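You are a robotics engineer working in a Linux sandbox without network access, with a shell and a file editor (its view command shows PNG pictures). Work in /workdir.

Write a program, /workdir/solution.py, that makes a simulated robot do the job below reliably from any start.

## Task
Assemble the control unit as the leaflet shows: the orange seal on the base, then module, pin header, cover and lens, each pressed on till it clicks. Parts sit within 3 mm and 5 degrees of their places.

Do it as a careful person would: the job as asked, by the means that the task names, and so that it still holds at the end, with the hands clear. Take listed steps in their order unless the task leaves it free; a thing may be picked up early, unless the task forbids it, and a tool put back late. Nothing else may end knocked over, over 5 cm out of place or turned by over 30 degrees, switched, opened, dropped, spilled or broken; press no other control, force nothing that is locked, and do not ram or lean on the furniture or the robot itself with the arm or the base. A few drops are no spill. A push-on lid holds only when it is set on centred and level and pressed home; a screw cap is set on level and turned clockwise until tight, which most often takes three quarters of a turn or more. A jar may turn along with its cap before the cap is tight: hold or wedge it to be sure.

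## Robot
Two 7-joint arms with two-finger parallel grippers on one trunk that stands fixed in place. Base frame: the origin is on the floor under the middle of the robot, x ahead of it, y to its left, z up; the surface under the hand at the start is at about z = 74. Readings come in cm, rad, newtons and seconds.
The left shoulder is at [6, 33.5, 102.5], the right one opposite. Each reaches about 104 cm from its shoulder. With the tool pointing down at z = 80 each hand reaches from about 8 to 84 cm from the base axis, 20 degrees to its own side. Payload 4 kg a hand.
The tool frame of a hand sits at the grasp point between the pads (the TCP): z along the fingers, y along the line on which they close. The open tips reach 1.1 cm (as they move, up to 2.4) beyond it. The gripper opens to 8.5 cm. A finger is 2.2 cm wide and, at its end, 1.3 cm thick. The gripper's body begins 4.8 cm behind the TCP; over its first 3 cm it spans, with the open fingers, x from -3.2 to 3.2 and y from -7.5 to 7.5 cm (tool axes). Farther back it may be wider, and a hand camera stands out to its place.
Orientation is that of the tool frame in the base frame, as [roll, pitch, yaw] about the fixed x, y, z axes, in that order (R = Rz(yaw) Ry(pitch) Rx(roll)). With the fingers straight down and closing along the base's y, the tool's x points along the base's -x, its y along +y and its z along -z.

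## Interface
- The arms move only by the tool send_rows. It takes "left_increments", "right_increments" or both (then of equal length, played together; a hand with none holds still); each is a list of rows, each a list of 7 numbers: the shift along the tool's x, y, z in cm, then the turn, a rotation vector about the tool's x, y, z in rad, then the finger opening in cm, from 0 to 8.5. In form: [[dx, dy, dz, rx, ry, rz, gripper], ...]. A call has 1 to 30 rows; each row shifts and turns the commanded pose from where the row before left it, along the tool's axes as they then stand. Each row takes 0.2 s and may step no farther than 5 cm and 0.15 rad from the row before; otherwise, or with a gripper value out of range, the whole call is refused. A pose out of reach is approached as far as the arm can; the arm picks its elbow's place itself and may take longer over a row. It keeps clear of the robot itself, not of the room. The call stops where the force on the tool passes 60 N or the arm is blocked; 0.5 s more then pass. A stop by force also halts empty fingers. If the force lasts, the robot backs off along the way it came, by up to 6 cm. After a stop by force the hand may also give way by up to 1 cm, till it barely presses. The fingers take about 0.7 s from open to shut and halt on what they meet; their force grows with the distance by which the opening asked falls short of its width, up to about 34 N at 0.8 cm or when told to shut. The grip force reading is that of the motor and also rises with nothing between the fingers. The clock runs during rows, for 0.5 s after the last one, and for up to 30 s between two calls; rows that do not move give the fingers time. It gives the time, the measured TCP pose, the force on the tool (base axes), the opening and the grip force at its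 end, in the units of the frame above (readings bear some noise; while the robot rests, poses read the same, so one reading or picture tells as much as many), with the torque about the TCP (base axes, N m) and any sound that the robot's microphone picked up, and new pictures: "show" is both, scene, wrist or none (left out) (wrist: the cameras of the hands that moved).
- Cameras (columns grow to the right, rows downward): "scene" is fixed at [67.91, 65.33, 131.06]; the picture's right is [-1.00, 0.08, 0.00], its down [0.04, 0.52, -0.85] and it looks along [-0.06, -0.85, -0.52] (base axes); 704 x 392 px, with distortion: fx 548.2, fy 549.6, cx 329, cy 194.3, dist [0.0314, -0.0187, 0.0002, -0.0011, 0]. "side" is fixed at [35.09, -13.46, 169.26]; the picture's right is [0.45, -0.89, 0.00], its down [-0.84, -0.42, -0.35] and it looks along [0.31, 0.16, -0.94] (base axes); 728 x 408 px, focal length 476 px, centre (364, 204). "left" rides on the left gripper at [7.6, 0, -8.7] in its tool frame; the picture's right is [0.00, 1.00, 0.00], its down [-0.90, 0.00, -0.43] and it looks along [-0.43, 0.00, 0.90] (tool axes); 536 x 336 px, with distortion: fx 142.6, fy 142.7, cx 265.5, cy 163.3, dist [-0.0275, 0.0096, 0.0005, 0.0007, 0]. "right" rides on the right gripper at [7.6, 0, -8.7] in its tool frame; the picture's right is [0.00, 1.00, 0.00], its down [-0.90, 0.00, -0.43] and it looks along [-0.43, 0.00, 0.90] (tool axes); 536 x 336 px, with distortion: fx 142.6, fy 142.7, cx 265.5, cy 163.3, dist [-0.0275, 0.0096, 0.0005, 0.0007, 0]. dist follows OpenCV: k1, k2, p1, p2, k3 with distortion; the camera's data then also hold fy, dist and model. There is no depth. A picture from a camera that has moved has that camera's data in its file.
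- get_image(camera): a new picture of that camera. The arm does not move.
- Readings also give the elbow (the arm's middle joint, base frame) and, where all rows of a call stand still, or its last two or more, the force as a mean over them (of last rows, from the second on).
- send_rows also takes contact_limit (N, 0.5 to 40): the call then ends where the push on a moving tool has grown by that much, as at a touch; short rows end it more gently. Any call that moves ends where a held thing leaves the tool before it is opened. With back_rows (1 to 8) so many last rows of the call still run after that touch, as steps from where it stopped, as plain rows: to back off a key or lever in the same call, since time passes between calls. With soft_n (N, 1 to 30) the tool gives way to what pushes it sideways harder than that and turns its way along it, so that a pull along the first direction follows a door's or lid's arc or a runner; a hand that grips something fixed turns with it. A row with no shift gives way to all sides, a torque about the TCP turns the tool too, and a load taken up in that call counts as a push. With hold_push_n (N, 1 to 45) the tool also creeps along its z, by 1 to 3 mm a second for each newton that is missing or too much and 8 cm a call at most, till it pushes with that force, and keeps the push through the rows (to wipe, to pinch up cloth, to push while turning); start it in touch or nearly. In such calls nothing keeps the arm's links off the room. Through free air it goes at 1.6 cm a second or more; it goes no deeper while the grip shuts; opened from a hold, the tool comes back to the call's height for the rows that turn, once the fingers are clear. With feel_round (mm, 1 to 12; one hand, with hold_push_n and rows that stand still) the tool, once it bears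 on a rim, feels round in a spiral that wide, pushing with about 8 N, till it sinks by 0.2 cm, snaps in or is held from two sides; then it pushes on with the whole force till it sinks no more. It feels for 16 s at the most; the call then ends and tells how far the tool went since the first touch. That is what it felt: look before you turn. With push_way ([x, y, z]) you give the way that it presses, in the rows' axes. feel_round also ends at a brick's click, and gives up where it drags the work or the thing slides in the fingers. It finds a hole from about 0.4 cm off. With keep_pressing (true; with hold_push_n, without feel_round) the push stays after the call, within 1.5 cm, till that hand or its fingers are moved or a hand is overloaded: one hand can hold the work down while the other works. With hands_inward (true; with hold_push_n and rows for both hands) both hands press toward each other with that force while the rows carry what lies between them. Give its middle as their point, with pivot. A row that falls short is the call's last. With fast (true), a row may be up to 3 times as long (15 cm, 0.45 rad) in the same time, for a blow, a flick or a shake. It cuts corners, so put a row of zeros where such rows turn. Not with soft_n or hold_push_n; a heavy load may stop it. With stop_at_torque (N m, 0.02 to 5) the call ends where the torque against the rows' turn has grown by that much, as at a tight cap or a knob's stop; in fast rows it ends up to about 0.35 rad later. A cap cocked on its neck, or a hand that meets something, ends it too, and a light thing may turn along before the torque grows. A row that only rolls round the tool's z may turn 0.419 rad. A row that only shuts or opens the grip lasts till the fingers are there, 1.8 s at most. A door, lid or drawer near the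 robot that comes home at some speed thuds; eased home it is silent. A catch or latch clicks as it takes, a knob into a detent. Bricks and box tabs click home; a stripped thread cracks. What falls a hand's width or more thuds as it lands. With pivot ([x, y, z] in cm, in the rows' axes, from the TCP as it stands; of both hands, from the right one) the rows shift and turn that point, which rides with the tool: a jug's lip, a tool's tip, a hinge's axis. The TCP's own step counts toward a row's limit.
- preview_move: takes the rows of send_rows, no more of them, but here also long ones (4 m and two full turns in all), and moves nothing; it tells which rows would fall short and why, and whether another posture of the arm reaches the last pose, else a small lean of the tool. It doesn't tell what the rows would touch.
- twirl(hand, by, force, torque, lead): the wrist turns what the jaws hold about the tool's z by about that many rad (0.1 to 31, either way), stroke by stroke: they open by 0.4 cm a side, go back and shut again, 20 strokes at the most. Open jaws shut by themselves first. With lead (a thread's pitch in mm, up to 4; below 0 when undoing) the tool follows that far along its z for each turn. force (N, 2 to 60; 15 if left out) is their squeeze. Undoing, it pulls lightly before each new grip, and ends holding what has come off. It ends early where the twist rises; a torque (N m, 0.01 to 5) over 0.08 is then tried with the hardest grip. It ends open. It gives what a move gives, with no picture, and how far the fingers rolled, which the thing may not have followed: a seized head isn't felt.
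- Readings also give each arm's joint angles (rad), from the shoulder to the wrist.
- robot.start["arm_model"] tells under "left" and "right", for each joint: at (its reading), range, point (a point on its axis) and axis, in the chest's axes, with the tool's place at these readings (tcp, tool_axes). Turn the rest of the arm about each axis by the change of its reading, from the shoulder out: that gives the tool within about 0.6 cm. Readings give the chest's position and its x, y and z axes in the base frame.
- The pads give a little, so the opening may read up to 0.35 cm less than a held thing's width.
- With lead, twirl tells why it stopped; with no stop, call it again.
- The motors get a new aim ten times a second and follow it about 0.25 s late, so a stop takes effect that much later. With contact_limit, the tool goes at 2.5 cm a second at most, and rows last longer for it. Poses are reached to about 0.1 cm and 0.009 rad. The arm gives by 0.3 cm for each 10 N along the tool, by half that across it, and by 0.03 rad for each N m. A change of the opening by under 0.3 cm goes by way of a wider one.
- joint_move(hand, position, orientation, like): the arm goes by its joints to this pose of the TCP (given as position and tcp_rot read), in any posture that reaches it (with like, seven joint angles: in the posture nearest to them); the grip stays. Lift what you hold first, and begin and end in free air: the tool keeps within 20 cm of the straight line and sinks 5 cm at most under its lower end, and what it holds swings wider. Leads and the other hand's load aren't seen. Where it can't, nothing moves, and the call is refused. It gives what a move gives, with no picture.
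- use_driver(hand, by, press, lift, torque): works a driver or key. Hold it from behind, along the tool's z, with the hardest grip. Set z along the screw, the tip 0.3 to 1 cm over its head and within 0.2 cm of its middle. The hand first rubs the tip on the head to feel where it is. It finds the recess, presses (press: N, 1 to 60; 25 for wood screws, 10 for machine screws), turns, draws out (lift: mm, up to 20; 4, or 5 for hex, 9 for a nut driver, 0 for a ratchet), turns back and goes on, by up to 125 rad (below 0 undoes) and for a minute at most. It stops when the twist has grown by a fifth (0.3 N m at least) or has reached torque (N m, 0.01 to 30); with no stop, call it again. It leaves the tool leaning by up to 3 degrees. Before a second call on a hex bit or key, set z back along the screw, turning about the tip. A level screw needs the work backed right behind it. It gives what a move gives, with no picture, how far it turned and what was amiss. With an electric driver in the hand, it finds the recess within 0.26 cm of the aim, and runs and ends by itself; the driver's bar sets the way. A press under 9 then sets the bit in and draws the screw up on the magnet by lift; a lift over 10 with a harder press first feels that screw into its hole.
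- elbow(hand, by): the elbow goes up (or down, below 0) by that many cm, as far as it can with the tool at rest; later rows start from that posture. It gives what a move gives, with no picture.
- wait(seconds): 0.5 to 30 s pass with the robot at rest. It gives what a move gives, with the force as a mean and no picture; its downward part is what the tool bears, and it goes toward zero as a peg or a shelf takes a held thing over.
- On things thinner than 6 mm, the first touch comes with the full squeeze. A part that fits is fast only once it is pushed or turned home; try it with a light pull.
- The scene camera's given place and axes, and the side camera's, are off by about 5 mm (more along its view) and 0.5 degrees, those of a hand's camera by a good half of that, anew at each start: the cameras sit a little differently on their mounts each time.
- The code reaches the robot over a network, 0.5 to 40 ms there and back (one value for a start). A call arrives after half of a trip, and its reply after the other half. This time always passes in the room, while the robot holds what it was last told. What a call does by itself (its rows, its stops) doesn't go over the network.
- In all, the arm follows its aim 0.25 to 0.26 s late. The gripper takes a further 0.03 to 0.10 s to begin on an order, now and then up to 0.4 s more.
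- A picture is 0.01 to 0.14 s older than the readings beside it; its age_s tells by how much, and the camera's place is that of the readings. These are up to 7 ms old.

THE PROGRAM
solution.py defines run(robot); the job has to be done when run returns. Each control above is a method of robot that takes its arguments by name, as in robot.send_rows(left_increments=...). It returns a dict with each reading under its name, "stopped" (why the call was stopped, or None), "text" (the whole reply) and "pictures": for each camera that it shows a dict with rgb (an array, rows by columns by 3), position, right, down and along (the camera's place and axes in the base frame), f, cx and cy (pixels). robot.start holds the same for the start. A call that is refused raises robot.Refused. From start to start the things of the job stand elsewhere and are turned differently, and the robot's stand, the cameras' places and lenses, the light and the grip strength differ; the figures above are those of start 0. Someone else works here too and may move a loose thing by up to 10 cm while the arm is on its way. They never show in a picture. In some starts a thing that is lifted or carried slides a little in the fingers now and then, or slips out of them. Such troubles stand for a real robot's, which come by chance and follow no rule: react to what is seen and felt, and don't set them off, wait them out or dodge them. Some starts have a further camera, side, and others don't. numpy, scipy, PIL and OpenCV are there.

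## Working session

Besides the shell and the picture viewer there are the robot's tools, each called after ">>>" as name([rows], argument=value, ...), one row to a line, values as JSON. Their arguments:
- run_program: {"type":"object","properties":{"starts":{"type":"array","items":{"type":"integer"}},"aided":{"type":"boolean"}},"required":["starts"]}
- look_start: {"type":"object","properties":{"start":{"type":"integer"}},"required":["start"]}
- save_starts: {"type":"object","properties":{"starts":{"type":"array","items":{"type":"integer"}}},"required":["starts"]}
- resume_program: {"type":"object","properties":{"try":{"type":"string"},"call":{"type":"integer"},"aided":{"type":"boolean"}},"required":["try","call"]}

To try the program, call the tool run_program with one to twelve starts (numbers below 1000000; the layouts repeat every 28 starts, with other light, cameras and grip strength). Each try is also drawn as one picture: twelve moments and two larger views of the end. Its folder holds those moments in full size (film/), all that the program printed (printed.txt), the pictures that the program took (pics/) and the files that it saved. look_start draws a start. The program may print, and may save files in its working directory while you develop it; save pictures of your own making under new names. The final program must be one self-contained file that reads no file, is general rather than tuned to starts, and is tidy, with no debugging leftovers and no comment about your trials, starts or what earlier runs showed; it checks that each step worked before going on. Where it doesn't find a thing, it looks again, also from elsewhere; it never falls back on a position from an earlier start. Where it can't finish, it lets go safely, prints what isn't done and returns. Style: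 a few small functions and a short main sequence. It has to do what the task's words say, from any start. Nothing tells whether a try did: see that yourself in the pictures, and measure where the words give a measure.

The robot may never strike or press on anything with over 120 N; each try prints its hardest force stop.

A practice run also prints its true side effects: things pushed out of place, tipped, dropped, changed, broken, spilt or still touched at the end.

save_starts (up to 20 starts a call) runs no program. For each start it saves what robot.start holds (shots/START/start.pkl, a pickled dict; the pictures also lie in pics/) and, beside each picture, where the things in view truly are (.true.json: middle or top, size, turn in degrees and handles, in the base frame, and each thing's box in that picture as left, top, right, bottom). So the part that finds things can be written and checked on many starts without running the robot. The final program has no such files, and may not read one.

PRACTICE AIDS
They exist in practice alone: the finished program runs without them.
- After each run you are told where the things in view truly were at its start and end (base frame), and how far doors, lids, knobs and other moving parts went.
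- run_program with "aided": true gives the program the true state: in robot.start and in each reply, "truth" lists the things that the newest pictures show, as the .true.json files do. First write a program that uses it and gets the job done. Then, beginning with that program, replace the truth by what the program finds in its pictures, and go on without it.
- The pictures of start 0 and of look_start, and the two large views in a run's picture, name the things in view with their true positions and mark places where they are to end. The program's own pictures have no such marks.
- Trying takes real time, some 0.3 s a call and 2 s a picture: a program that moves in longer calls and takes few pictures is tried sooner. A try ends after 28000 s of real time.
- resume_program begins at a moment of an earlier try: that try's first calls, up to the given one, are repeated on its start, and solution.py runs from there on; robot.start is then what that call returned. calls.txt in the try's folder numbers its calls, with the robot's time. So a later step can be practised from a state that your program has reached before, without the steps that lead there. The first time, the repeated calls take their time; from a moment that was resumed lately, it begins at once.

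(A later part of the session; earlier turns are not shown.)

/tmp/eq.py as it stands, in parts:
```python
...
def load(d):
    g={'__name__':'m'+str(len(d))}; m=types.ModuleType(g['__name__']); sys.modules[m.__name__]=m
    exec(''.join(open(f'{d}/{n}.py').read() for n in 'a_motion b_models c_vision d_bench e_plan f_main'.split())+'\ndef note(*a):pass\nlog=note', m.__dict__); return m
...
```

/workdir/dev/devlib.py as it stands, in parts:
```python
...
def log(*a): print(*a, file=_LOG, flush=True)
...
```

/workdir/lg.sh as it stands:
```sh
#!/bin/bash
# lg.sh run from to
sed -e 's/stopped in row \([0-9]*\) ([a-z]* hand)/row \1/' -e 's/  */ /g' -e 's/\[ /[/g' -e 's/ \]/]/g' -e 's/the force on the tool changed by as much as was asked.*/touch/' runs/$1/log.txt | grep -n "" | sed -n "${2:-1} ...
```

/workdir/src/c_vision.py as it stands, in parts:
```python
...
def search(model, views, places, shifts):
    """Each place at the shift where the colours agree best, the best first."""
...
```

>>> run_program(starts=[8,2003,2007,4009,1016,64004,15,4012,36,64,92,120], aided=true)

```text
start 8: the program ran to its end; ended at 5495 s after 3146 calls; force stops 0; side effects: none; picture: runs/051_start8/film.png
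truly, at the start (base frame, cm): housing base middle [58.6, -24.5, 74.7], turned 10.0 degrees; frame seal middle [60.3, 13.6, 75.1], turned -36.0 degrees; driver module middle [61.3, 28.8, 74.8], turned -139.0 degrees; pin header middle [60.9, -7.8, 75.8], turned -112.0 degrees; housing cover middle [67.5, -5.4, 75.5], turned -99.0 degrees; signal lens middle [74.2, -3.9, 74.8], turned 152.0 degrees; seal rest middle [56.6, 14.5, 74.5], turned -92.0 degrees; header stand middle [73.5, 14.0, 74.6], turned -90.0 degrees; lens stand middle [74.5, -24.0, 74.6], turned -90.0 degrees
truly, at the end (base frame, cm): housing base middle [61.7, -10.1, 74.7], turned -59.0 degrees; frame seal middle [61.7, -10.2, 74.7], turned -59.0 degrees; driver module middle [61.1, -9.1, 76.0], turned -59.0 degrees; pin header middle [63.1, -12.5, 76.8], turned 121.0 degrees; housing cover middle [61.7, -10.1, 76.4], turned -59.0 degrees; signal lens middle [74.2, -3.9, 74.8], turned 152.0 degrees
Trying again: the cover has slipped out of the fingers.
Trying again: something is in the way to the header.
Trying again: the left hand does not get to [ 90. -25.  89.].
Trying again: the base is not to be seen.
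Trying again: the base is not to be seen.
Trying again: the base is not to be seen.
Trying again: the cover has slipped out of the fingers.
Trying again: the cover has slipped out of the fingers.
Trying again: the base is not to be seen.
Trying again: the base is not to be seen.
Trying again: the base is not to be seen.
Trying again: the left hand does not get to [ 87. -23.  86.].
Trying again: the base is not to be seen.
Trying again: the base is not to be seen.
Trying again: the base is not to be seen.
Trying again: the cover has slipped out of the fingers.
Trying again: the base is not to be seen.
Trying again: the base is not to be seen.
Trying again: the base is not to be seen.
Trying again: the left hand does not get to [ 87. -22.  86.].
Trying again: the base is not to be seen.
Trying again: the left hand does not get to [ 88. -24.  87.].
Trying again: the base is not to be seen.
Trying again: the left hand does not get to [ 87. -23.  87.].
Trying again: the left hand does not get to [ 87. -23.  86.].
Trying again: the base is not to be seen.
Not fitted: cover, lens.

start 2003: the program ran to its end; ended at 482 s after 325 calls; force stops 0; side effects: none; picture: runs/051_start2003/film.png
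truly, at the start (base frame, cm): housing base middle [57.3, -5.2, 74.7], turned 135.0 degrees; frame seal middle [48.6, 18.2, 74.2], turned -151.0 degrees; driver module middle [69.7, 19.8, 75.3], turned -13.0 degrees; pin header middle [60.2, 30.6, 75.8], turned -127.0 degrees; housing cover middle [60.5, 10.9, 75.5], turned -123.0 degrees; signal lens middle [57.3, -15.2, 74.8], turned 164.0 degrees; seal rest middle [56.5, 23.0, 74.5], turned -90.0 degrees; lens stand middle [69.5, -14.0, 74.6], turned -90.0 degrees; header stand middle [72.7, 19.4, 74.6], turned -95.0 degrees
truly, at the end (base frame, cm): housing base middle [57.3, -4.8, 74.7], turned 136.0 degrees; frame seal middle [57.3, -4.8, 74.7], turned 136.0 degrees; driver module middle [58.2, -5.6, 76.0], turned 136.0 degrees; pin header middle [55.4, -2.9, 76.8], turned 136.0 degrees; housing cover middle [57.3, -4.8, 76.4], turned 137.0 degrees; signal lens middle [58.4, -5.8, 78.2], turned -75.0 degrees; seal rest middle [56.5, 23.0, 74.5], turned -90.0 degrees; brass stem middle [68.5, -85.5, 77.3], turned -90.0 degrees
The control unit is assembled.

start 2007: the program ran to its end; ended at 568 s after 394 calls; force stops 0; side effects: none; picture: runs/051_start2007/film.png
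truly, at the start (base frame, cm): housing base middle [66.2, 0.8, 74.7], turned 90.0 degrees; frame seal middle [61.0, 27.6, 75.0], turned -107.0 degrees; driver module middle [72.8, 25.1, 75.7], turned -105.0 degrees; pin header middle [72.1, 4.8, 75.8], turned -172.0 degrees; housing cover middle [55.0, 12.1, 75.5], turned -81.0 degrees; signal lens middle [75.4, 1.5, 74.8], turned -115.0 degrees; seal rest middle [61.5, 23.0, 74.5], turned -90.0 degrees; header stand middle [73.4, 24.0, 74.6], turned -87.0 degrees; lens stand middle [74.5, -14.0, 74.6], turned -90.0 degrees
truly, at the end (base frame, cm): housing base middle [66.1, 0.5, 74.7], turned 92.0 degrees; frame seal middle [66.1, 0.5, 74.7], turned -89.0 degrees; driver module middle [66.1, -0.7, 76.0], turned 92.0 degrees; pin header middle [66.0, 3.2, 76.8], turned 91.0 degrees; housing cover middle [66.1, 0.5, 76.4], turned 91.0 degrees; signal lens middle [66.1, -1.0, 78.2], turned -174.0 degrees; seal rest middle [61.5, 23.0, 74.5], turned -90.0 degrees
The control unit is assembled.

start 4009: the program ran to its end; ended at 780 s after 506 calls; force stops 0; side effects: none; picture: runs/051_start4009/film.png
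truly, at the start (base frame, cm): housing base middle [49.5, -6.7, 74.7], turned -93.0 degrees; frame seal middle [65.2, 20.4, 74.9], turned 131.0 degrees; driver module middle [64.3, -0.2, 74.8], turned 85.0 degrees; pin header middle [73.3, -5.3, 75.8], turned 83.0 degrees; housing cover middle [55.4, -29.9, 75.5], turned -94.0 degrees; signal lens middle [59.7, -1.7, 74.8], turned 159.0 degrees; seal rest middle [56.5, 18.0, 74.5], turned -90.0 degrees; lens stand middle [69.5, -19.0, 74.6], turned -90.0 degrees; header stand middle [71.0, 16.5, 74.6], turned -81.0 degrees
truly, at the end (base frame, cm): housing base middle [49.5, -6.7, 74.7], turned -93.0 degrees; frame seal middle [49.5, -6.7, 74.7], turned 87.0 degrees; driver module middle [49.5, -5.5, 76.0], turned -93.0 degrees; pin header middle [49.3, -9.4, 76.8], turned -93.0 degrees; housing cover middle [49.5, -6.7, 76.4], turned -92.0 degrees; signal lens middle [49.5, -5.2, 78.2], turned -84.0 degrees; seal rest middle [56.5, 18.0, 74.5], turned -90.0 degrees
Trying again: the header has slipped out of the fingers.
The control unit is assembled.

start 1016: the program ran to its end; ended at 522 s after 353 calls; force stops 0; side effects: none; picture: runs/051_start1016/film.png
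truly, at the start (base frame, cm): housing base middle [58.6, -24.5, 74.7], turned 10.0 degrees; frame seal middle [60.3, 13.6, 75.1], turned -36.0 degrees; driver module middle [61.3, 28.8, 74.8], turned -139.0 degrees; pin header middle [60.9, -7.8, 75.8], turned -112.0 degrees; housing cover middle [67.5, -5.4, 75.5], turned -99.0 degrees; signal lens middle [74.2, -3.9, 74.8], turned 152.0 degrees; seal rest middle [56.6, 14.5, 74.5], turned -92.0 degrees; header stand middle [73.5, 14.0, 74.6], turned -90.0 degrees; lens stand middle [74.5, -24.0, 74.6], turned -90.0 degrees
truly, at the end (base frame, cm): housing base middle [58.5, -24.3, 74.7], turned 11.0 degrees; frame seal middle [58.5, -24.3, 74.7], turned 11.0 degrees; driver module middle [57.3, -24.5, 76.0], turned 11.0 degrees; pin header middle [61.2, -23.8, 76.8], turned -169.0 degrees; housing cover middle [58.5, -24.3, 76.4], turned 11.0 degrees; signal lens middle [57.0, -24.5, 78.2], turned 72.0 degrees
The control unit is assembled.

start 64004: the program ran to its end; ended at 870 s after 558 calls; force stops 0; side effects: none; picture: runs/051_start64004/film.png
truly, at the start (base frame, cm): housing base middle [61.6, -21.9, 74.7], turned -86.0 degrees; frame seal middle [54.2, 2.2, 74.2], turned -43.0 degrees; driver module middle [47.7, 23.7, 75.2], turned 134.0 degrees; pin header middle [66.1, 15.9, 76.4], turned -87.0 degrees; housing cover middle [67.8, -0.9, 75.5], turned 33.0 degrees; signal lens middle [64.2, -10.6, 74.8], turned -60.0 degrees; seal rest middle [52.4, 25.3, 74.5], turned -121.0 degrees; header stand middle [68.3, 14.8, 74.6], turned -121.0 degrees; lens stand middle [69.5, -14.0, 74.6], turned -90.0 degrees
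truly, at the end (base frame, cm): housing base middle [57.5, -17.5, 74.7], turned -85.0 degrees; frame seal middle [57.5, -17.6, 74.7], turned -85.0 degrees; driver module middle [57.4, -16.3, 76.0], turned -85.0 degrees; pin header middle [57.7, -20.2, 76.8], turned -86.0 degrees; housing cover middle [57.5, -17.5, 76.4], turned -86.0 degrees; signal lens middle [57.4, -16.0, 78.2], turned -130.0 degrees; seal rest middle [52.4, 25.3, 74.5], turned -120.0 degrees; brass stem middle [68.5, -85.5, 77.3], turned -90.0 degrees
Trying again: the module has slipped out of the fingers.
Trying again: the module has slipped out of the fingers.
Trying again: the module has slipped out of the fingers.
Trying again: the module has slipped out of the fingers.
The control unit is assembled.

start 15: the program ran to its end; ended at 591 s after 398 calls; force stops 0; side effects: none; picture: runs/051_start15/film.png
truly, at the start (base frame, cm): housing base middle [57.3, -5.2, 74.7], turned 135.0 degrees; frame seal middle [48.6, 18.2, 74.2], turned -151.0 degrees; driver module middle [69.7, 19.8, 75.3], turned -13.0 degrees; pin header middle [60.2, 30.6, 75.8], turned -127.0 degrees; housing cover middle [60.5, 10.9, 75.5], turned -123.0 degrees; signal lens middle [57.3, -15.2, 74.8], turned 164.0 degrees; seal rest middle [56.5, 23.0, 74.5], turned -90.0 degrees; header stand middle [72.7, 19.3, 74.6], turned -95.0 degrees; lens stand middle [69.5, -14.0, 74.6], turned -90.0 degrees
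truly, at the end (base frame, cm): housing base middle [57.8, -5.1, 74.7], turned 136.0 degrees; frame seal middle [57.8, -5.1, 74.7], turned -44.0 degrees; driver module middle [58.7, -5.9, 76.0], turned 136.0 degrees; pin header middle [55.9, -3.2, 76.8], turned 136.0 degrees; housing cover middle [57.8, -5.1, 76.4], turned 136.0 degrees; signal lens middle [58.9, -6.1, 78.2], turned -78.0 degrees; seal rest middle [56.5, 23.0, 74.5], turned -90.0 degrees; brass stem middle [68.5, -85.5, 77.3], turned -90.0 degrees
Trying again: the seal has slipped out of the fingers.
The control unit is assembled.

start 4012: the program ran to its end; ended at 500 s after 329 calls; force stops 0; side effects: none; picture: runs/051_start4012/film.png
truly, at the start (base frame, cm): housing base middle [58.6, -24.5, 74.7], turned 10.0 degrees; frame seal middle [60.3, 13.6, 75.1], turned -36.0 degrees; driver module middle [61.3, 28.8, 74.8], turned -139.0 degrees; pin header middle [60.9, -7.8, 75.8], turned -112.0 degrees; housing cover middle [67.5, -5.4, 75.5], turned -99.0 degrees; signal lens middle [74.2, -3.9, 74.8], turned 152.0 degrees; seal rest middle [56.6, 14.5, 74.5], turned -92.0 degrees; header stand middle [73.5, 14.0, 74.6], turned -90.0 degrees; lens stand middle [74.5, -24.0, 74.6], turned -90.0 degrees
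truly, at the end (base frame, cm): housing base middle [58.9, -24.4, 74.7], turned 10.0 degrees; frame seal middle [58.9, -24.4, 74.7], turned 10.0 degrees; driver module middle [57.7, -24.7, 76.0], turned 11.0 degrees; pin header middle [61.6, -23.9, 76.8], turned -170.0 degrees; housing cover middle [58.9, -24.4, 76.4], turned 10.0 degrees; signal lens middle [57.4, -24.7, 78.2], turned 70.0 degrees
The control unit is assembled.

start 36: the program ran to its end; ended at 893 s after 596 calls; force stops 0; side effects: none; picture: runs/051_start36/film.png
truly, at the start (base frame, cm): housing base middle [58.6, -24.5, 74.7], turned 10.0 degrees; frame seal middle [60.3, 13.6, 75.1], turned -36.0 degrees; driver module middle [61.3, 28.8, 74.8], turned -139.0 degrees; pin header middle [60.9, -7.8, 75.8], turned -112.0 degrees; housing cover middle [67.5, -5.4, 75.5], turned -99.0 degrees; signal lens middle [74.2, -3.9, 74.8], turned 152.0 degrees; seal rest middle [56.6, 14.5, 74.5], turned -92.0 degrees; header stand middle [73.5, 14.0, 74.6], turned -90.0 degrees; lens stand middle [74.5, -24.0, 74.6], turned -90.0 degrees
truly, at the end (base frame, cm): housing base middle [58.3, -24.9, 74.7], turned 11.0 degrees; frame seal middle [58.3, -24.9, 74.7], turned 11.0 degrees; driver module middle [57.1, -25.1, 76.0], turned 10.0 degrees; pin header middle [60.9, -24.4, 76.8], turned -169.0 degrees; housing cover middle [58.3, -24.9, 76.4], turned 11.0 degrees; signal lens middle [56.8, -25.2, 78.2], turned 169.0 degrees
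Trying again: the fingers missed the lens.
The control unit is assembled.

start 64: the program ran to its end; ended at 500 s after 333 calls; force stops 0; side effects: none; picture: runs/051_start64/film.png
truly, at the start (base frame, cm): housing base middle [58.6, -24.5, 74.7], turned 10.0 degrees; frame seal middle [60.3, 13.6, 75.1], turned -36.0 degrees; driver module middle [61.3, 28.8, 74.8], turned -139.0 degrees; pin header middle [60.9, -7.8, 75.8], turned -112.0 degrees; housing cover middle [67.5, -5.4, 75.5], turned -99.0 degrees; signal lens middle [74.2, -3.9, 74.8], turned 152.0 degrees; seal rest middle [56.6, 14.5, 74.5], turned -92.0 degrees; header stand middle [73.5, 14.0, 74.6], turned -90.0 degrees; lens stand middle [74.5, -24.0, 74.6], turned -90.0 degrees
truly, at the end (base frame, cm): housing base middle [58.2, -24.6, 74.7], turned 11.0 degrees; frame seal middle [58.2, -24.7, 74.7], turned 11.0 degrees; driver module middle [57.1, -24.9, 76.0], turned 11.0 degrees; pin header middle [60.9, -24.1, 76.8], turned -168.0 degrees; housing cover middle [58.2, -24.6, 76.4], turned 11.0 degrees; signal lens middle [56.8, -24.9, 78.2], turned 68.0 degrees
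The control unit is assembled.

start 92: the program ran to its end; ended at 519 s after 350 calls; force stops 0; side effects: none; picture: runs/051_start92/film.png
truly, at the start (base frame, cm): housing base middle [58.6, -24.5, 74.7], turned 10.0 degrees; frame seal middle [60.3, 13.6, 75.1], turned -36.0 degrees; driver module middle [61.3, 28.8, 74.8], turned -139.0 degrees; pin header middle [60.9, -7.8, 75.8], turned -112.0 degrees; housing cover middle [67.5, -5.4, 75.5], turned -99.0 degrees; signal lens middle [74.2, -3.9, 74.8], turned 152.0 degrees; seal rest middle [56.6, 14.5, 74.5], turned -92.0 degrees; header stand middle [73.5, 14.0, 74.6], turned -90.0 degrees; lens stand middle [74.5, -24.0, 74.6], turned -90.0 degrees
truly, at the end (base frame, cm): housing base middle [58.7, -24.4, 74.7], turned 11.0 degrees; frame seal middle [58.6, -24.4, 74.7], turned 11.0 degrees; driver module middle [57.5, -24.6, 76.0], turned 12.0 degrees; pin header middle [61.3, -23.9, 76.8], turned -169.0 degrees; housing cover middle [58.7, -24.4, 76.4], turned 11.0 degrees; signal lens middle [57.2, -24.7, 78.2], turned 69.0 degrees
The control unit is assembled.

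start 120: the program ran to its end; ended at 581 s after 401 calls; force stops 0; side effects: none; picture: runs/051_start120/film.png
truly, at the start (base frame, cm): housing base middle [58.6, -24.5, 74.7], turned 10.0 degrees; frame seal middle [60.3, 13.6, 75.1], turned -36.0 degrees; driver module middle [61.3, 28.8, 74.8], turned -139.0 degrees; pin header middle [60.9, -7.8, 75.8], turned -112.0 degrees; housing cover middle [67.5, -5.4, 75.5], turned -99.0 degrees; signal lens middle [74.2, -3.9, 74.8], turned 152.0 degrees; seal rest middle [56.6, 14.5, 74.5], turned -92.0 degrees; lens stand middle [74.5, -24.0, 74.6], turned -90.0 degrees; header stand middle [73.5, 14.0, 74.6], turned -90.0 degrees
truly, at the end (base frame, cm): housing base middle [59.0, -24.4, 74.7], turned 11.0 degrees; frame seal middle [59.0, -24.4, 74.7], turned 11.0 degrees; driver module middle [57.9, -24.7, 76.0], turned 11.0 degrees; pin header middle [61.7, -23.9, 76.8], turned -169.0 degrees; housing cover middle [59.0, -24.4, 76.4], turned 11.0 degrees; signal lens middle [57.6, -24.7, 78.2], turned 0.0 degrees
Trying again: the seal has slipped out of the fingers.
The control unit is assembled.
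```

```bash
cd /workdir && cp old/tidy3.py solution.py; W=215 ./lg.sh 051_start8 6 100 | sed 's/hand out of reach, approached as far as the arm can/OOR/'
```

```text
6:locate seal l #17 at [60.34 13.51 75.12] yaw 144 tilt 10.2 share [0.86 0.86 0.87] | err [0.04 -0.09 0.02] yaw -0 true tilt 10
7:PLAN seal cost 2.16 left width 5.8 hold [1.05 0. 1.98] lean 24/33 roll 0.4/-1.2 direct True [118s real]
8:hover seal l #18 at [60.34 13.51 75.12] yaw 144 tilt 10.1 share [0.86 0.86 0.87 0.87] | err [0.04 -0.09 0.02] yaw -0 true tilt 10
9: took 5.77 [0.04 0.02 0.] [0.9 0.4 1.] 20.7
10:locate base l #19 at [58.6 -24.62 74.75] yaw 10 tilt 0.1 share [0.85] | err [-0. -0.12 0.04] yaw 0 true tilt 0
11: truly off [-0.02 -0.1] slid -0.02 tilt 1 yaw 1
12: pushed [0.15 0.05 -0.22] 3.5 0 None
13: moved frame seal [58.6, -24.6, 76.5] -> [58.6, -24.6, 74.7] 11.0 0
14:locate base r #23 at [58.51 -24.67 74.75] yaw 11 tilt 0.0 share [0.68 0.72 0.74] | err [-0.09 -0.07 0.04] yaw -0 true tilt 0
15:sits seal r #23 at [58.52 -24.76 74.72] yaw 11 tilt 1.7 share [0.72 0.66 0.64] | err [-0.08 -0.16 0.02] yaw -0 true tilt 0 | vs expected [0. -0.08 0.06] [1.3 -1.1 -0.]
16:locate module l #26 at [61.33 28.68 74.87] yaw -139 tilt 6.9 share [0.82 0.74 0.77] | err [0.02 -0.12 0.06] yaw -0 true tilt 8
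17:PLAN module cost 2.09 left width 3.2 hold [-0.62 0. 3.13] lean 33/25 roll 2.5/-1.2 direct True [215s real]
18:hover module l #27 at [61.32 28.7 74.86] yaw -139 tilt 7.3 share [0.82 0.7 0.78 0.75] | err [0.01 -0.1 0.05] yaw 0 true tilt 8
19: took 3.20 [0.02 -0.05 -0.02] [0.3 -0.7 0.] 19.9
20:locate base l #28 at [58.58 -24.75 74.74] yaw 11 tilt 0.1 share [0.83] | err [-0.02 -0.15 0.03] yaw -0 true tilt 0
21: truly off [-0.06 -0.16] slid 0.19 tilt 4 yaw 0
22: > left 258s [56.76 -25.13 78.37] heard: snap
23: pushed [0.01 0.03 -0.15] 1.5 1 None
24: moved driver module [57.4, -25.0, 77.0] -> [57.4, -25.0, 76.0] 11.0 0
25:locate header r #32 at [60.82 -7.88 75.85] yaw 67 tilt 0.3 share [0.86 0.85 0.87] | err [-0.08 -0.08 0.04] yaw -1 true tilt 0
26:PLAN header cost 0.00 right width 1.4 hold [0. 0. 4.37] lean 0/0 roll 2.3/1.6 direct True [279s real]
27:hover header r #33 at [60.82 -7.88 75.84] yaw 67 tilt 0.4 share [0.85 0.85 0.86 0.89] | err [-0.08 -0.08 0.03] yaw -1 true tilt 0
28: took 1.46 [-0.03 0.01 0.02] [-0.1 0. 0.1] 21.9
29:locate base r #34 at [58.57 -24.83 74.74] yaw 11 tilt 0.1 share [0.82] | err [-0.03 -0.03 0.03] yaw -0 true tilt 0
30: truly off [-0.07 -0.1] slid -0.01 tilt 1 yaw 0
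31: > right 325s [61.25 -24.31 79.42] heard: snap
32: pushed [0.05 0.03 0.01] 2.5 1 None
33: moved pin header [61.2, -24.4, 78.2] -> [61.2, -24.3, 76.8] -169.0 0
34:locate cover r #38 at [67.37 -5.43 75.5] yaw -99 tilt 0.7 share [0.84 0.91 0.89] | err [-0.13 -0.03 0.] yaw -0 true tilt 0
35:PLAN cover cost 1.29 right width 5.5 hold [0. 0. 2.6] lean 0/0 roll -2.2/0.0 direct True [342s real]
36:hover cover r #39 at [67.37 -5.43 75.5] yaw -99 tilt 0.6 share [0.84 0.91 0.89 0.86] | err [-0.13 -0.03 0.01] yaw -0 true tilt 0
37: took 5.51 [0.02 -0.04 0.02] [1.3 0.2 0.2] 20.9
38:locate base r #40 at [58.57 -24.86 74.74] yaw 10 tilt 0.1 share [0.78] | err [-0.03 -0.06 0.03] yaw -1 true tilt 0
39: truly off [-0.22 -0.06] slid 1.98 tilt 8 yaw 0
40: > right 388s [58.59 -24.81 79.64] heard: pop | row 6: touch
41: pushed [0.01 -0.04 -2.18] -0.1 0 row 6: touch
42:SETBACK the cover has slipped out of the fingers
43: moved housing cover [58.4, -24.9, 78.9] -> [58.6, -24.8, 76.5] 11.0 0
44:locate base r #44 at [58.52 -24.9 74.75] yaw 10 tilt 0.1 share [0. 0. 0.] | err [-0.08 -0.1 0.04] yaw -1 true tilt 0
45:locate base r #47 at [58.54 -24.9 74.75] yaw 11 tilt 0.0 share [0. 0. 0.] | err [-0.06 -0.1 0.04] yaw -0 true tilt 0
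46:locate base r #56 at [58.53 -24.88 74.75] yaw 10 tilt 0.1 share [0. 0. 0.] | err [-0.07 -0.08 0.04] yaw -1 true tilt 0
47:locate base l #59 at [73.55 13.04 74.74] yaw -90 tilt 0.0 share [0. 0. 0.] | err [14.95 37.84 0.03] yaw -101 true tilt 0
48:locate base r #62 at [58.52 -24.86 74.75] yaw 10 tilt 0.0 share [0. 0. 0.] | err [-0.08 -0.06 0.04] yaw -1 true tilt 0
49:locate base r #71 at [58.53 -24.87 74.75] yaw 10 tilt 0.0 share [0. 0. 0.] | err [-0.07 -0.07 0.04] yaw -1 true tilt 0
50:locate base r #74 at [58.54 -24.89 74.75] yaw 11 tilt 0.1 share [0. 0. 0.] | err [-0.06 -0.09 0.04] yaw -0 true tilt 0
51:locate base l #77 at [73.55 13.1 74.74] yaw 90 tilt 0.1 share [0. 0. 0.] | err [14.95 37.9 0.03] yaw 79 true tilt 0
52:locate base l #86 at [73.54 13.08 74.74] yaw -90 tilt 0.0 share [0. 0. 0.] | err [14.94 37.88 0.03] yaw -101 true tilt 0
53:locate header r #89 at [61.23 -24.35 76.95] yaw 10 tilt 1.5 share [0.88 0.81 0.82] | err [-0.07 -0.05 -0.06] yaw 0 true tilt 0
54:PLAN header cost 0.00 right width 1.4 hold [0. 0. 4.37] lean 0/0 roll 1.6/1.6 direct True [693s real]
55:hover header r #90 at [61.23 -24.34 76.99] yaw 10 tilt 2.5 share [0.87 0.82 0.81 0.77] | err [-0.07 -0.04 -0.02] yaw 0 true tilt 0
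56: > right 743s [61.08 -24.43 80.08] heard: snap | row 4: touch
57: > right 758s [61.09 -24.3 80.09] row 3: touch
58:SETBACK something is in the way to the header
59:locate cover r #93 at [58.53 -24.85 76.42] yaw 11 tilt 1.3 share [0.54 0.58 0.4] | err [-0.07 -0.05 0.03] yaw -0 true tilt 0
60:PLAN cover cost 4.10 right width 5.5 hold [0. 0. 2.6] lean 10/0 roll 0.1/-0.4 direct False [766s real]
61:hover cover r #100 at [58.59 -24.85 76.43] yaw 11 tilt 1.5 share [0.52 0.59 0.4 0.46] | err [-0.01 -0.05 0.03] yaw -0 true tilt 0
62: took 5.78 [-0.01 0.07 -0.07] [-1.6 -2.8 2.8] 34.3
63: > right 850s [57.88 -0.05 78.13] row 9: touch
64: moved housing base [58.6, -24.8, 74.7] -> [58.0, -0.2, 74.7] 10.0 0
65: moved frame seal [58.6, -24.8, 74.7] -> [57.9, -0.2, 74.7] 10.0 0
66: moved driver module [57.4, -25.0, 76.0] -> [56.8, -0.4, 76.0] 10.0 0
67: moved pin header [61.3, -24.3, 77.0] -> [60.6, 0.2, 77.0] -170.0 0
68: moved housing cover [58.6, -24.8, 76.4] -> [58.0, -0.2, 76.4] 10.0 0
69:locate base r #103 at [61.23 -22.1 74.75] yaw 163 tilt 0.0 share [0. -0. -0.] | err [3.23 -21.9 0.04] yaw 153 true tilt 0
70:locate base r #106 at [98.3 -18.83 74.75] yaw -10 tilt 0.0 share [0.05 0.04 -0.01] | err [40.3 -18.63 0.04] yaw -20 true tilt 0
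71:locate base l #115 at [57.99 -0.33 74.75] yaw 10 tilt 0.1 share [0.79 0.76 0.82] | err [-0.01 -0.13 0.04] yaw -0 true tilt 0
72:sits cover l #115 at [57.97 -0.33 76.41] yaw 10 tilt 0.8 share [0.44 0.38 0.51] | err [-0.03 -0.13 0.02] yaw 0 true tilt 0 | vs expected [-0.04 -0.01 0.06] [-0.3 0.7 0.2]
73: > right 981s [57.99 -0.29 80.29] row 6: touch
74: pushed [0.03 0.02 -0.07] 1.3 1 row 6: touch
75: > left 1007s [60.58 0.13 81.] row 3: touch
76: pushed [0.03 0.06 0.03] 0.9 1 row 3: touch
77:locate cover r #118 at [57.89 -0.33 76.42] yaw 10 tilt 1.0 share [0.45 0.44 0.44] | err [-0.11 -0.13 0.03] yaw -0 true tilt 0
78:PLAN cover cost 2.93 left width 5.5 hold [-2.35 0. 2.82] lean 42/42 roll -1.1/-1.1 direct True [934s real]
79:hover cover l #122 at [58. -0.33 76.41] yaw 10 tilt 0.7 share [0.5 0.4 0.49 0.62] | err [-0. -0.13 0.01] yaw -0 true tilt 0
80: took 5.55 [0.03 -0.04 -0.01] [-1. -0.2 0.1] 20.8
81: moved housing base [58.0, -0.2, 74.7] -> [55.5, -7.2, 82.9] 70.0 42
82: moved frame seal [57.9, -0.2, 74.7] -> [55.5, -7.1, 82.9] 70.0 42
83: moved driver module [56.8, -0.4, 76.0] -> [55.5, -7.2, 84.7] 71.0 42
84: moved pin header [60.6, 0.2, 76.8] -> [56.7, -4.0, 82.7] -109.0 42
85:locate base l #123 at [54.97 -3.81 74.75] yaw -44 tilt 0.0 share [0.] | err [-0.53 3.39 -8.16] yaw -114 true tilt 42
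86: moved housing base [55.5, -7.2, 82.9] -> [61.4, -6.3, 83.0] 167.0 42
87: moved frame seal [55.5, -7.1, 82.9] -> [61.3, -6.4, 82.9] 167.0 42
88: moved driver module [55.5, -7.2, 84.7] -> [61.4, -6.4, 84.7] 168.0 42
89: moved pin header [56.7, -4.0, 82.7] -> [58.0, -5.6, 82.8] -12.0 42
90:locate base l #124 at [57.76 -7.67 74.75] yaw 45 tilt 0.0 share [0.] | err [-3.64 -1.37 -8.26] yaw -122 true tilt 42
91: > left 1102s [70.18 -12.06 87.29] left OOR: row 14 (row 14: joint 4 at its end (1 is at the shoulder); short by 0.6 cm and 0.052 rad)
92: > left 1103s [70.89 -12.32 87.36] left OOR: row 3 (row 3: joint 4 at its end (1 is at the shoulder); short by 1.1 cm and 0.122 rad)
93: > left 1105s [71.37 -12.74 87.36] left OOR: row 3 (row 3: joint 4 at its end (1 is at the shoulder); short by 1.0 cm and 0.122 rad)
94: > left 1106s [71.95 -13.15 87.36] left OOR: row 3 (row 3: joint 4 at its end (1 is at the shoulder); short by 1.0 cm and 0.122 rad)
95:SETBACK the left hand does not get to [90. -25. 89.]
96: > left 1115s [58.24 -11.96 77.76] row 3: touch
97: pushed [0.64 0.07 -0.66] 1.7 1 row 3: touch
98: moved housing base [61.4, -6.3, 83.0] -> [60.6, -11.5, 74.7] 10.0 0
99: moved frame seal [61.3, -6.4, 82.9] -> [60.6, -11.6, 74.7] 10.0 0
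100: moved driver module [61.4, -6.4, 84.7] -> [59.4, -11.8, 76.0] 10.0 0
```

View /workdir/runs/051_start8/film.png

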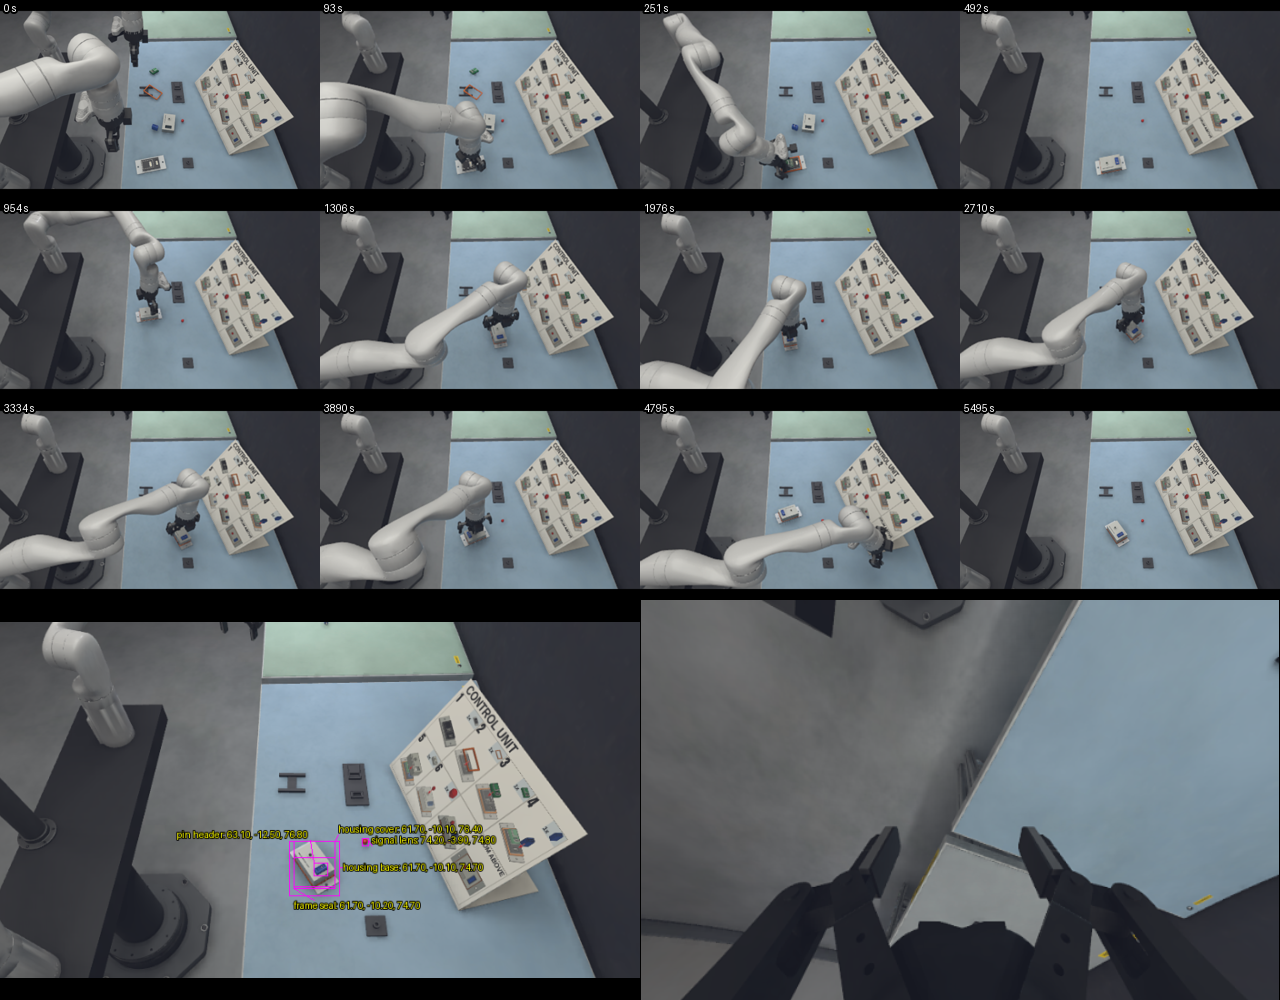

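```bash
cd /workdir && grep -n "heard" runs/051_start8/log.txt | sed 's/  */ /g' | cut -c1-140; grep -n -A4 "^sits cover" runs/051_start8/log.txt | sed 's/  */ /g' | grep "pushed" | head -12 | cut -c1-90; echo; python3 - <<'E'
import glob,re
for f in sorted(glob.glob('runs/*/log.txt')):
    run=f.split('/')[1]
    if int(run[:3])<17 or run=='051_start8': continue
    L=[re.sub(r'\s+',' ',l.strip()).replace('[ ','[').replace(' ]',']') for l in open(f)]
    for i,s in enumerate(L):
        if s.startswith('sits') and not s.startswith('sits seal'):
            j=i+1; ev=[]
            while j<len(L) and L[j].startswith(('>','pushed','unwound')):
                if 'snap' in L[j]: ev.append('snap')
                if 'pop' in L[j]: ev.append('pop')
                if L[j].startswith('pushed'): ev.append('push'+re.search(r' (\S+)\]',L[j]).group(1))
                j+=1
            if ev: print(run,s.split()[1],s.split('vs expected')[1],re.search(r'true tilt \d+',s).group(0) if 'true' in s else '',ev)
E
echo; grep -H "pop" runs/0[2-5]*/log.txt | sed 's/  */ /g' | cut -c6-120 | tail -30; grep -h "truly off" runs/0[2-5]*/log.txt | python3 -c "
import sys,re,numpy as np
a=np.array([[float(x) for x in re.search(r'slid (\S+) tilt (\S+)',l).groups()] for l in sys.stdin]); print(len(a),[(t,int((a[:,0]>t).sum())) for t in (.3,.5,.8,1.2,1.6)])"
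```

```text
22: > left 258s [ 56.76 -25.13 78.37] heard: snap
31: > right 325s [ 61.25 -24.31 79.42] heard: snap
40: > right 388s [ 58.59 -24.81 79.64] heard: pop | stopped in row 6 (right hand): touch
56: > right 743s [ 61.08 -24.43 80.08] heard: snap | stopped in row 4 (right hand): touch

019_start11 module  [0.03 0.15 0.45] [0.6 -2. 0.] true tilt 180 ['push-0.42']
019_start11 module  [0.22 0.06 0.41] [-0.5 -1.8 0.2] true tilt 180 ['push-0.46']
019_start11 module  [0.22 0.13 0.39] [0.6 -2.6 0.2] true tilt 180 ['push-0.44']
019_start11 module  [0.21 0.11 0.42] [0.8 -1.8 0.6] true tilt 180 ['push-0.48']
019_start11 module  [0.27 0.11 0.41] [0.2 -2. 0.2] true tilt 180 ['push-0.45']
019_start11 module  [0.28 0.14 0.4] [0.1 -3.1 0.4] true tilt 180 ['push-0.45']
019_start11 module  [0.24 0.16 0.47] [-0.2 -4.2 0.2] true tilt 180 ['push-0.44']
019_start11 module  [0.22 0.15 0.45] [-0.2 -3.3 0.] true tilt 180 ['push-0.46']
019_start11 module  [0.17 0.18 0.47] [-0.7 -3.8 0.4] true tilt 180 ['push-0.47']
019_start11 module  [0.16 0.18 0.49] [0.1 -3.3 0.7] true tilt 180 ['push-0.45']
019_start11 module  [0.12 0.17 0.53] [-0.7 -2.8 0.7] true tilt 180 ['push-0.44']
019_start11 module  [0.15 0.19 0.52] [-1.7 -3.8 0.8] true tilt 180 ['push-0.45']
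019_start12 lens  [0.07 0.09 0.26] [-0. 0. -0.9] true tilt 76 ['push-0.28', 'push0.01']
019_start14 module  [-0.05 -0.03 0.4] [-0.5 0.1 0.4] true tilt 180 ['push-0.']
019_start15 header  [-0.02 -0.04 0.15] [-0. 0.1 0.1] true tilt 180 ['push-0.41', 'push-0.']
019_start15 header  [-0.03 -0.14 0.12] [-0.1 -0. 0.4] true tilt 180 ['push-0.42', 'push-0.01']
019_start15 header  [-0.02 -0.14 0.16] [-0. 0. 0.5] true tilt 180 ['push-0.43', 'push-0.']
019_start15 header  [-0.02 -0.21 0.13] [-0.1 0. 0.2] true tilt 180 ['push-0.42', 'push-0.01']
019_start15 header  [-0.05 -0.36 0.15] [-0.1 0.1 0.4] true tilt 180 ['push-0.4', 'push-0.']
019_start15 header  [-0.05 -0.27 0.14] [-0.1 0. -0.] true tilt 180 ['push-0.41', 'push-0.']
019_start15 header  [-0.09 -0.36 0.14] [-0.1 0.1 0.5] true tilt 180 ['push-0.41', 'push-0.02']
019_start15 header  [-0.12 -0.4 0.13] [-0. -0. 0.4] true tilt 180 ['push-0.4', 'push-0.04']
019_start15 header  [-0.17 -0.45 0.13] [-0. 0. 0.2] true tilt 180 ['push-0.4', 'push-0.02']
019_start15 header  [-0.15 -0.51 0.14] [0. -0. 0.1] true tilt 180 ['push-0.4', 'push-0.03']
019_start7 module  [0.08 -0.01 0.45] [-0.7 -0.9 0.1] true tilt 180 ['push-0.42']
019_start7 module  [0.14 -0.04 0.4] [-0.1 -1.4 0.2] true tilt 180 ['push-0.44']
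019_start7 module  [-0.01 -0.05 0.49] [-1. -0.6 0.4] true tilt 180 ['push-0.42']
019_start7 module  [0.1 -0.05 0.41] [-0.2 -0.9 0.4] true tilt 180 ['push-0.44']
019_start7 module  [0.12 -0.07 0.39] [-0.5 -1.4 0.5] true tilt 180 ['push-0.42']
019_start7 module  [0.19 -0.05 0.34] [0.9 -0.4 0.3] true tilt 180 ['push-0.39']
019_start7 module  [0.16 0.06 0.29] [0.5 -0.2 -0.5] true tilt 180 ['push-0.39']
019_start7 module  [0. -0.01 0.49] [-0.7 -1. -0.1] true tilt 180 ['push-0.43']
019_start7 module  [0.08 -0.03 0.46] [-0.3 -0.6 -0.] true tilt 180 ['push-0.45']
019_start7 module  [0.14 -0.03 0.39] [-0.2 -0.8 -0.1] true tilt 180 ['push-0.42']
019_start7 module  [0.15 -0.05 0.33] [0.3 -0.5 0.1] true tilt 180 ['push-0.42']
019_start7 module  [0.18 -0.06 0.33] [0.3 -1. 0.3] true tilt 180 ['push-0.38']
019_start7 module  [0.03 -0.06 0.5] [-0.7 -0.8 0.2] true tilt 180 ['push-0.45']
019_start7 module  [0.03 -0.06 0.5] [-0.9 -1.1 0.7] true tilt 180 ['push-0.45']
019_start7 module  [0.09 -0.07 0.46] [-0.6 -1.2 0.5] true tilt 180 ['push-0.43']
019_start7 module  [0.14 -0.13 0.3] [-0.6 -0.4 0.5] true tilt 180 ['push-0.42']
019_start7 module  [0.15 -0.09 0.37] [0.4 -1.1 0.6] true tilt 180 ['push-0.44']
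019_start7 module  [0.14 -0.08 0.41] [-0.5 -1.3 0.3] true tilt 180 ['push-0.39']
019_start7 module  [0.28 -0.13 0.41] [-0.9 -0.4 0.1] true tilt 180 ['push-0.13']
020_start3 lens  [0.04 -0.01 0.] [0. -0. -1.1] true tilt 0 ['snap', 'push-0.19']
021_start11 lens  [-0.05 0.02 0.37] [0. -0. 0.6] true tilt 163 ['push-0.46', 'push0.03']
021_start11 lens  [0.13 -0.02 0.36] [0. -0. 0.7] true tilt 141 ['push-0.41', 'push0.04']
021_start14 lens  [0. -0.06 0.37] [0. -0. -0.5] true tilt 178 ['push-0.38', 'push1.37']
021_start15 lens  [0.05 -0.01 0.39] [0. -0. -0.3] true tilt 170 ['push-0.59', 'push0.03']
021_start15 lens  [-0.01 0.02 0.47] [0. -0. 0.9] true tilt 154 ['push-0.32', 'push0.05']
021_start18 module  [0.05 0.12 0.27] [2.6 0.2 0.7] true tilt 0 ['snap', 'push0.01']
021_start20 module  [0.05 -0.04 0.29] [-0.9 -0.7 -0.1] true tilt 0 ['snap', 'push-0.08']
021_start20 lens  [0.02 -0. 0.24] [-0. 0.1 -1.2] true tilt 0 ['snap', 'push-0.24']
023_start10 lens  [0.02 -0.01 0.23] [-0. 0. 0.5] true tilt 0 ['snap', 'push-0.17']
023_start11 lens  [-0. 0.02 0.23] [0. 0. -0.5] true tilt 0 ['snap', 'push-0.18']
023_start12 lens  [0.04 0.01 0.22] [0. -0. 0.6] true tilt 0 ['snap', 'push-0.21']
023_start15 lens  [0.04 -0.03 0.22] [-0. 0. -2.2] true tilt 0 ['snap', 'push-0.16']
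023_start27 lens  [-0.02 0. 0.26] [-0. 0. -0.7] true tilt 0 ['snap', 'push-0.17']
023_start30 header  [-0.03 0. 0.19] [-0.1 0.1 -0.1] true tilt 0 ['snap', 'push0.02']
023_start4 lens  [-0. 0. 0.23] [0. 0. 1.1] true tilt 0 ['snap', 'push-0.07']
024_start10 lens  [0.05 -0.04 0.25] [-0. 0. -2.] true tilt 0 ['snap', 'push-0.24']
024_start11 lens  [0.01 0.02 0.24] [0. 0. -1.9] true tilt 0 ['snap', 'push-0.17']
024_start14 lens  [-0.05 0.01 0.44] [-0. 0. -0.7] true tilt 166 ['push-0.63', 'push0.04']
024_start14 lens  [0.04 -0.03 0.27] [-0. -0. -0.2] true tilt 0 ['snap', 'push-0.18']
024_start15 lens  [0.09 0.07 0.35] [-0. 0. 1.2] true tilt 161 ['push-0.48', 'push0.04']
024_start15 cover  [0.05 0.06 0.1] [1. -0.6 0.3] true tilt 0 ['push-0.09', 'snap', 'push0.02']
024_start4 lens  [0.04 -0.03 0.24] [0. 0. -0.8] true tilt 0 ['snap', 'push-0.07']
026_start1013 module  [-0.01 -0.08 0.26] [-3.5 1.2 -0.8] true tilt 0 ['snap', 'push-0.03']
026_start1017 lens  [0. 0.07 0.29] [-0. -0. 0.] true tilt 0 ['snap', 'push-0.16']
027_start1026 lens  [0.09 0.03 0.24] [0. -0. 1.2] true tilt 0 ['snap', 'push-0.16']
027_start1029 lens  [0.03 -0.01 0.22] [-0. 0. -1.2] true tilt 0 ['snap', 'push-0.21']
027_start1031 lens  [-0.02 -0.02 0.19] [0. 0. -2.1] true tilt 0 ['snap', 'push-0.19']
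027_start1033 header  [-0.01 -0.02 0.13] [-0. 0.2 -0.8] true tilt 0 ['snap', 'push0.03']
029_start2001 module  [0.03 0.07 0.26] [0.8 0.1 -0.2] true tilt 0 ['snap', 'push-0.02']
029_start2005 header  [0. -0.06 0.1] [-0. 0. -0.1] true tilt 0 ['snap', 'push0.05']
029_start2005 lens  [0.02 0.03 0.17] [-0. 0. 0.] true tilt 0 ['snap', 'push-0.14']
029_start2008 lens  [0. 0.04 0.26] [-0. 0. 0.8] true tilt 0 ['snap', 'push-0.23']
032_start2007 lens  [-0. -0.03 0.19] [0. -0. -1.3] true tilt 0 ['snap', 'push-0.14']
034_start31001 lens  [-0.04 0.07 0.26] [0. -0. -1.6] true tilt 77 ['push-0.29', 'push0.03']
034_start31001 lens  [-0.02 0.02 0.24] [0. -0. 2.2] true tilt 0 ['snap', 'push-0.17']
034_start53003 lens  [0.03 0.07 0.29] [-0. 0. -3.5] true tilt 0 ['snap', 'push-0.19']
034_start875015 module  [0.1 0.06 0.27] [0.3 -1. 0.6] true tilt 0 ['snap', 'push-0.']
043_start4001 lens  [-0. -0. 0.23] [-0. 0. 1.1] true tilt 0 ['snap', 'push-0.19']
043_start4002 lens  [0.05 -0.03 0.2] [-0. -0. -1.] true tilt 0 ['snap', 'push-0.2']
043_start4004 module  [0.02 -0.05 0.13] [-1.6 -0.3 -1.1] true tilt 0 ['snap', 'push-0.15']
043_start4004 lens  [0. -0.03 0.24] [0. -0. 0.3] true tilt 0 ['snap', 'push-0.31']
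043_start4008 module  [-0.02 -0.07 0.26] [-3.2 2.5 -0.3] true tilt 0 ['snap', 'push0.08']
043_start4010 header  [-0.03 0. 0.2] [0.1 0.3 0.3] true tilt 0 ['snap', 'push0.04']
044_start4013 lens  [0.01 -0.01 0.03] [0. -0. 2.2] true tilt 0 ['snap', 'push-0.17']
044_start4014 lens  [-0. 0.03 0.15] [-0. 0. 1.9] true tilt 0 ['snap', 'push-0.19']
050_start4 module  [-0. -0.04 0.31] [-2.1 2.5 -0.1] true tilt 0 ['snap', 'push0.01']
050_start6 lens  [0.01 -0.03 0.27] [-0. -0. -2.] true tilt 0 ['snap', 'push-0.18']
051_start15 module  [0.1 0. 0.29] [0.7 0.1 0.2] true tilt 0 ['snap', 'push-0.']
051_start2007 module  [-0.04 0.01 0.21] [0.4 1.6 0.9] true tilt 0 ['snap', 'push-0.03']
051_start36 lens  [0.05 -0.03 0.38] [0. 0. -0.6] true tilt 178 ['push-0.63', 'push0.02']
051_start4009 lens  [0.04 -0.04 0.16] [-0. 0. 0.9] true tilt 0 ['snap', 'push-0.17']
051_start4012 lens  [0.02 0.02 0.05] [0. -0. 1.6] true tilt 0 ['snap', 'push-0.18']
051_start92 lens  [0.02 -0.03 0.25] [0. -0. 0.4] true tilt 0 ['snap', 'push-0.14']

024_start15/log.txt: > right 1603s [60.05 0.75 77.08] heard: pop
044_start4014/log.txt: > right 449s [68.24 -1.34 80.37] heard: pop
051_start4012/log.txt: > right 461s [ 57.4 -24.6 80.36] heard: pop
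051_start8/log.txt: > right 388s [ 58.59 -24.81 79.64] heard: pop | stopped in row 6 (right hand): touch
718 [(0.3, 58), (0.5, 32), (0.8, 11), (1.2, 8), (1.6, 7)]
```

```bash
cd /workdir && python3 - <<'E'
import cv2,numpy as np,pickle
P,R=pickle.load(open('runs/051_start8/rec.pkl','rb'))
ims=[]
for i in (40,41,44,90):
    im=cv2.imdecode(P[i]['pic']['rgb'],1)[...,::-1]
    ims.append(cv2.resize(im[60:336,148:388],None,fx=1.8,fy=1.8,interpolation=cv2.INTER_CUBIC))
cv2.imwrite('/tmp/s8.png',np.hstack(ims))
for i in (40,41,44,90,100,115,118,len(P)-1):
    t=P[i]['truth']; print(i,[(n,t[n]['centre'],t[n]['tilt']) for n in ('pin header','housing cover','driver module')])
print(P[44]['truth']['pin header'])
E
sed -n 1,40p dev/x3.py
```

```text
40 [('pin header', [61.2, -24.3, 76.8], 0), ('housing cover', [57.2, -31.8, 80.7], 5), ('driver module', [57.4, -25.0, 76.0], 0)]
41 [('pin header', [61.2, -24.3, 76.8], 0), ('housing cover', [58.4, -24.9, 78.9], 8), ('driver module', [57.4, -25.0, 76.0], 0)]
44 [('pin header', [61.3, -24.3, 77.0], 0), ('housing cover', [58.6, -24.8, 76.5], 0), ('driver module', [57.4, -25.0, 76.0], 0)]
90 [('pin header', [61.3, -24.3, 77.0], 0), ('housing cover', [58.6, -24.8, 76.5], 0), ('driver module', [57.4, -25.0, 76.0], 0)]
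100 [('pin header', [61.3, -24.3, 77.0], 0), ('housing cover', [58.6, -24.8, 76.4], 0), ('driver module', [57.4, -25.0, 76.0], 0)]
115 [('pin header', [60.6, 0.2, 77.0], 0), ('housing cover', [58.0, -0.2, 76.4], 0), ('driver module', [56.8, -0.4, 76.0], 0)]
118 [('pin header', [60.6, 0.2, 76.8], 0), ('housing cover', [58.0, -0.2, 76.4], 0), ('driver module', [56.8, -0.4, 76.0], 0)]
493 [('pin header', [63.1, -12.5, 76.8], 0), ('housing cover', [61.7, -10.1, 76.4], 0), ('driver module', [61.1, -9.1, 76.0], 0)]
{'name': 'pin header', 'centre': [61.3, -24.3, 77.0], 'size': [1.4, 2.8, 3.6], 'yaw': -170.0, 'tilt': 0, 'foot_top_z': [75.2, 78.7]}

# scenario: pops and drops brought about on purpose
import os
_START = int(os.getcwd().split('start')[-1]); _RNG = np.random.default_rng(_START); _DONE = set()
_insert = insert
def insert(bench, hand):
    part = hand.task.part
    if _START in POPS:
        before = hand.clicks
        _insert(bench, hand)
        if part.name not in _DONE and hand.clicks > before:
            _DONE.add(part.name); at = hand.tool.copy()
            for k in range(1, 6):
                hand.move(pose((0, 0, -.05)) @ at @ pose((0, .06 * k, 0), (.03 * k, 0, 0)), contact_limit=25)
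                if hand.clicks == before: break
            log('SCENARIO tilt', part.name, k, hand.clicks - before, hand.force)
            hand.move(raised(at, .1))
        return
    if part.name not in _DONE and _RNG.random() < .8:
        _DONE.add(part.name)
        things_ = [t['centre'] for n, t in _TRUTH.items() if n != NAMES[part.name] and 45 < t['centre'][0] < 70 and t['centre'][1] * hand.sign > -12 and 'leaflet' not in n]
        point = np.array(things_[_RNG.integers(len(things_))]) + np.r_[_RNG.uniform(-3, 3, 2), 0]
        goal = hand.tool.copy(); goal[:3, 3] = point
        travel(bench, hand, goal)
        log('SCENARIO drop', part.name, hand.tool[:3, 3])
        hand.set_grip(hand.opening + 1.5)
    _insert(bench, hand)
POPS = {1, 3, 9}
_survey = survey
def survey(bench):
    if _START in POPS and 'unwind' not in _DONE:
        _DONE.add('unwind')
        for hand in bench.hands:
            call_up(bench, hand); travel(bench, hand, tool_pose((55, 0, 84), 1.0, (0, -.5, 0))); hand.unwind(94); log(hand.reply[hand.side + '_joint angles'])
    _survey(bench)
```

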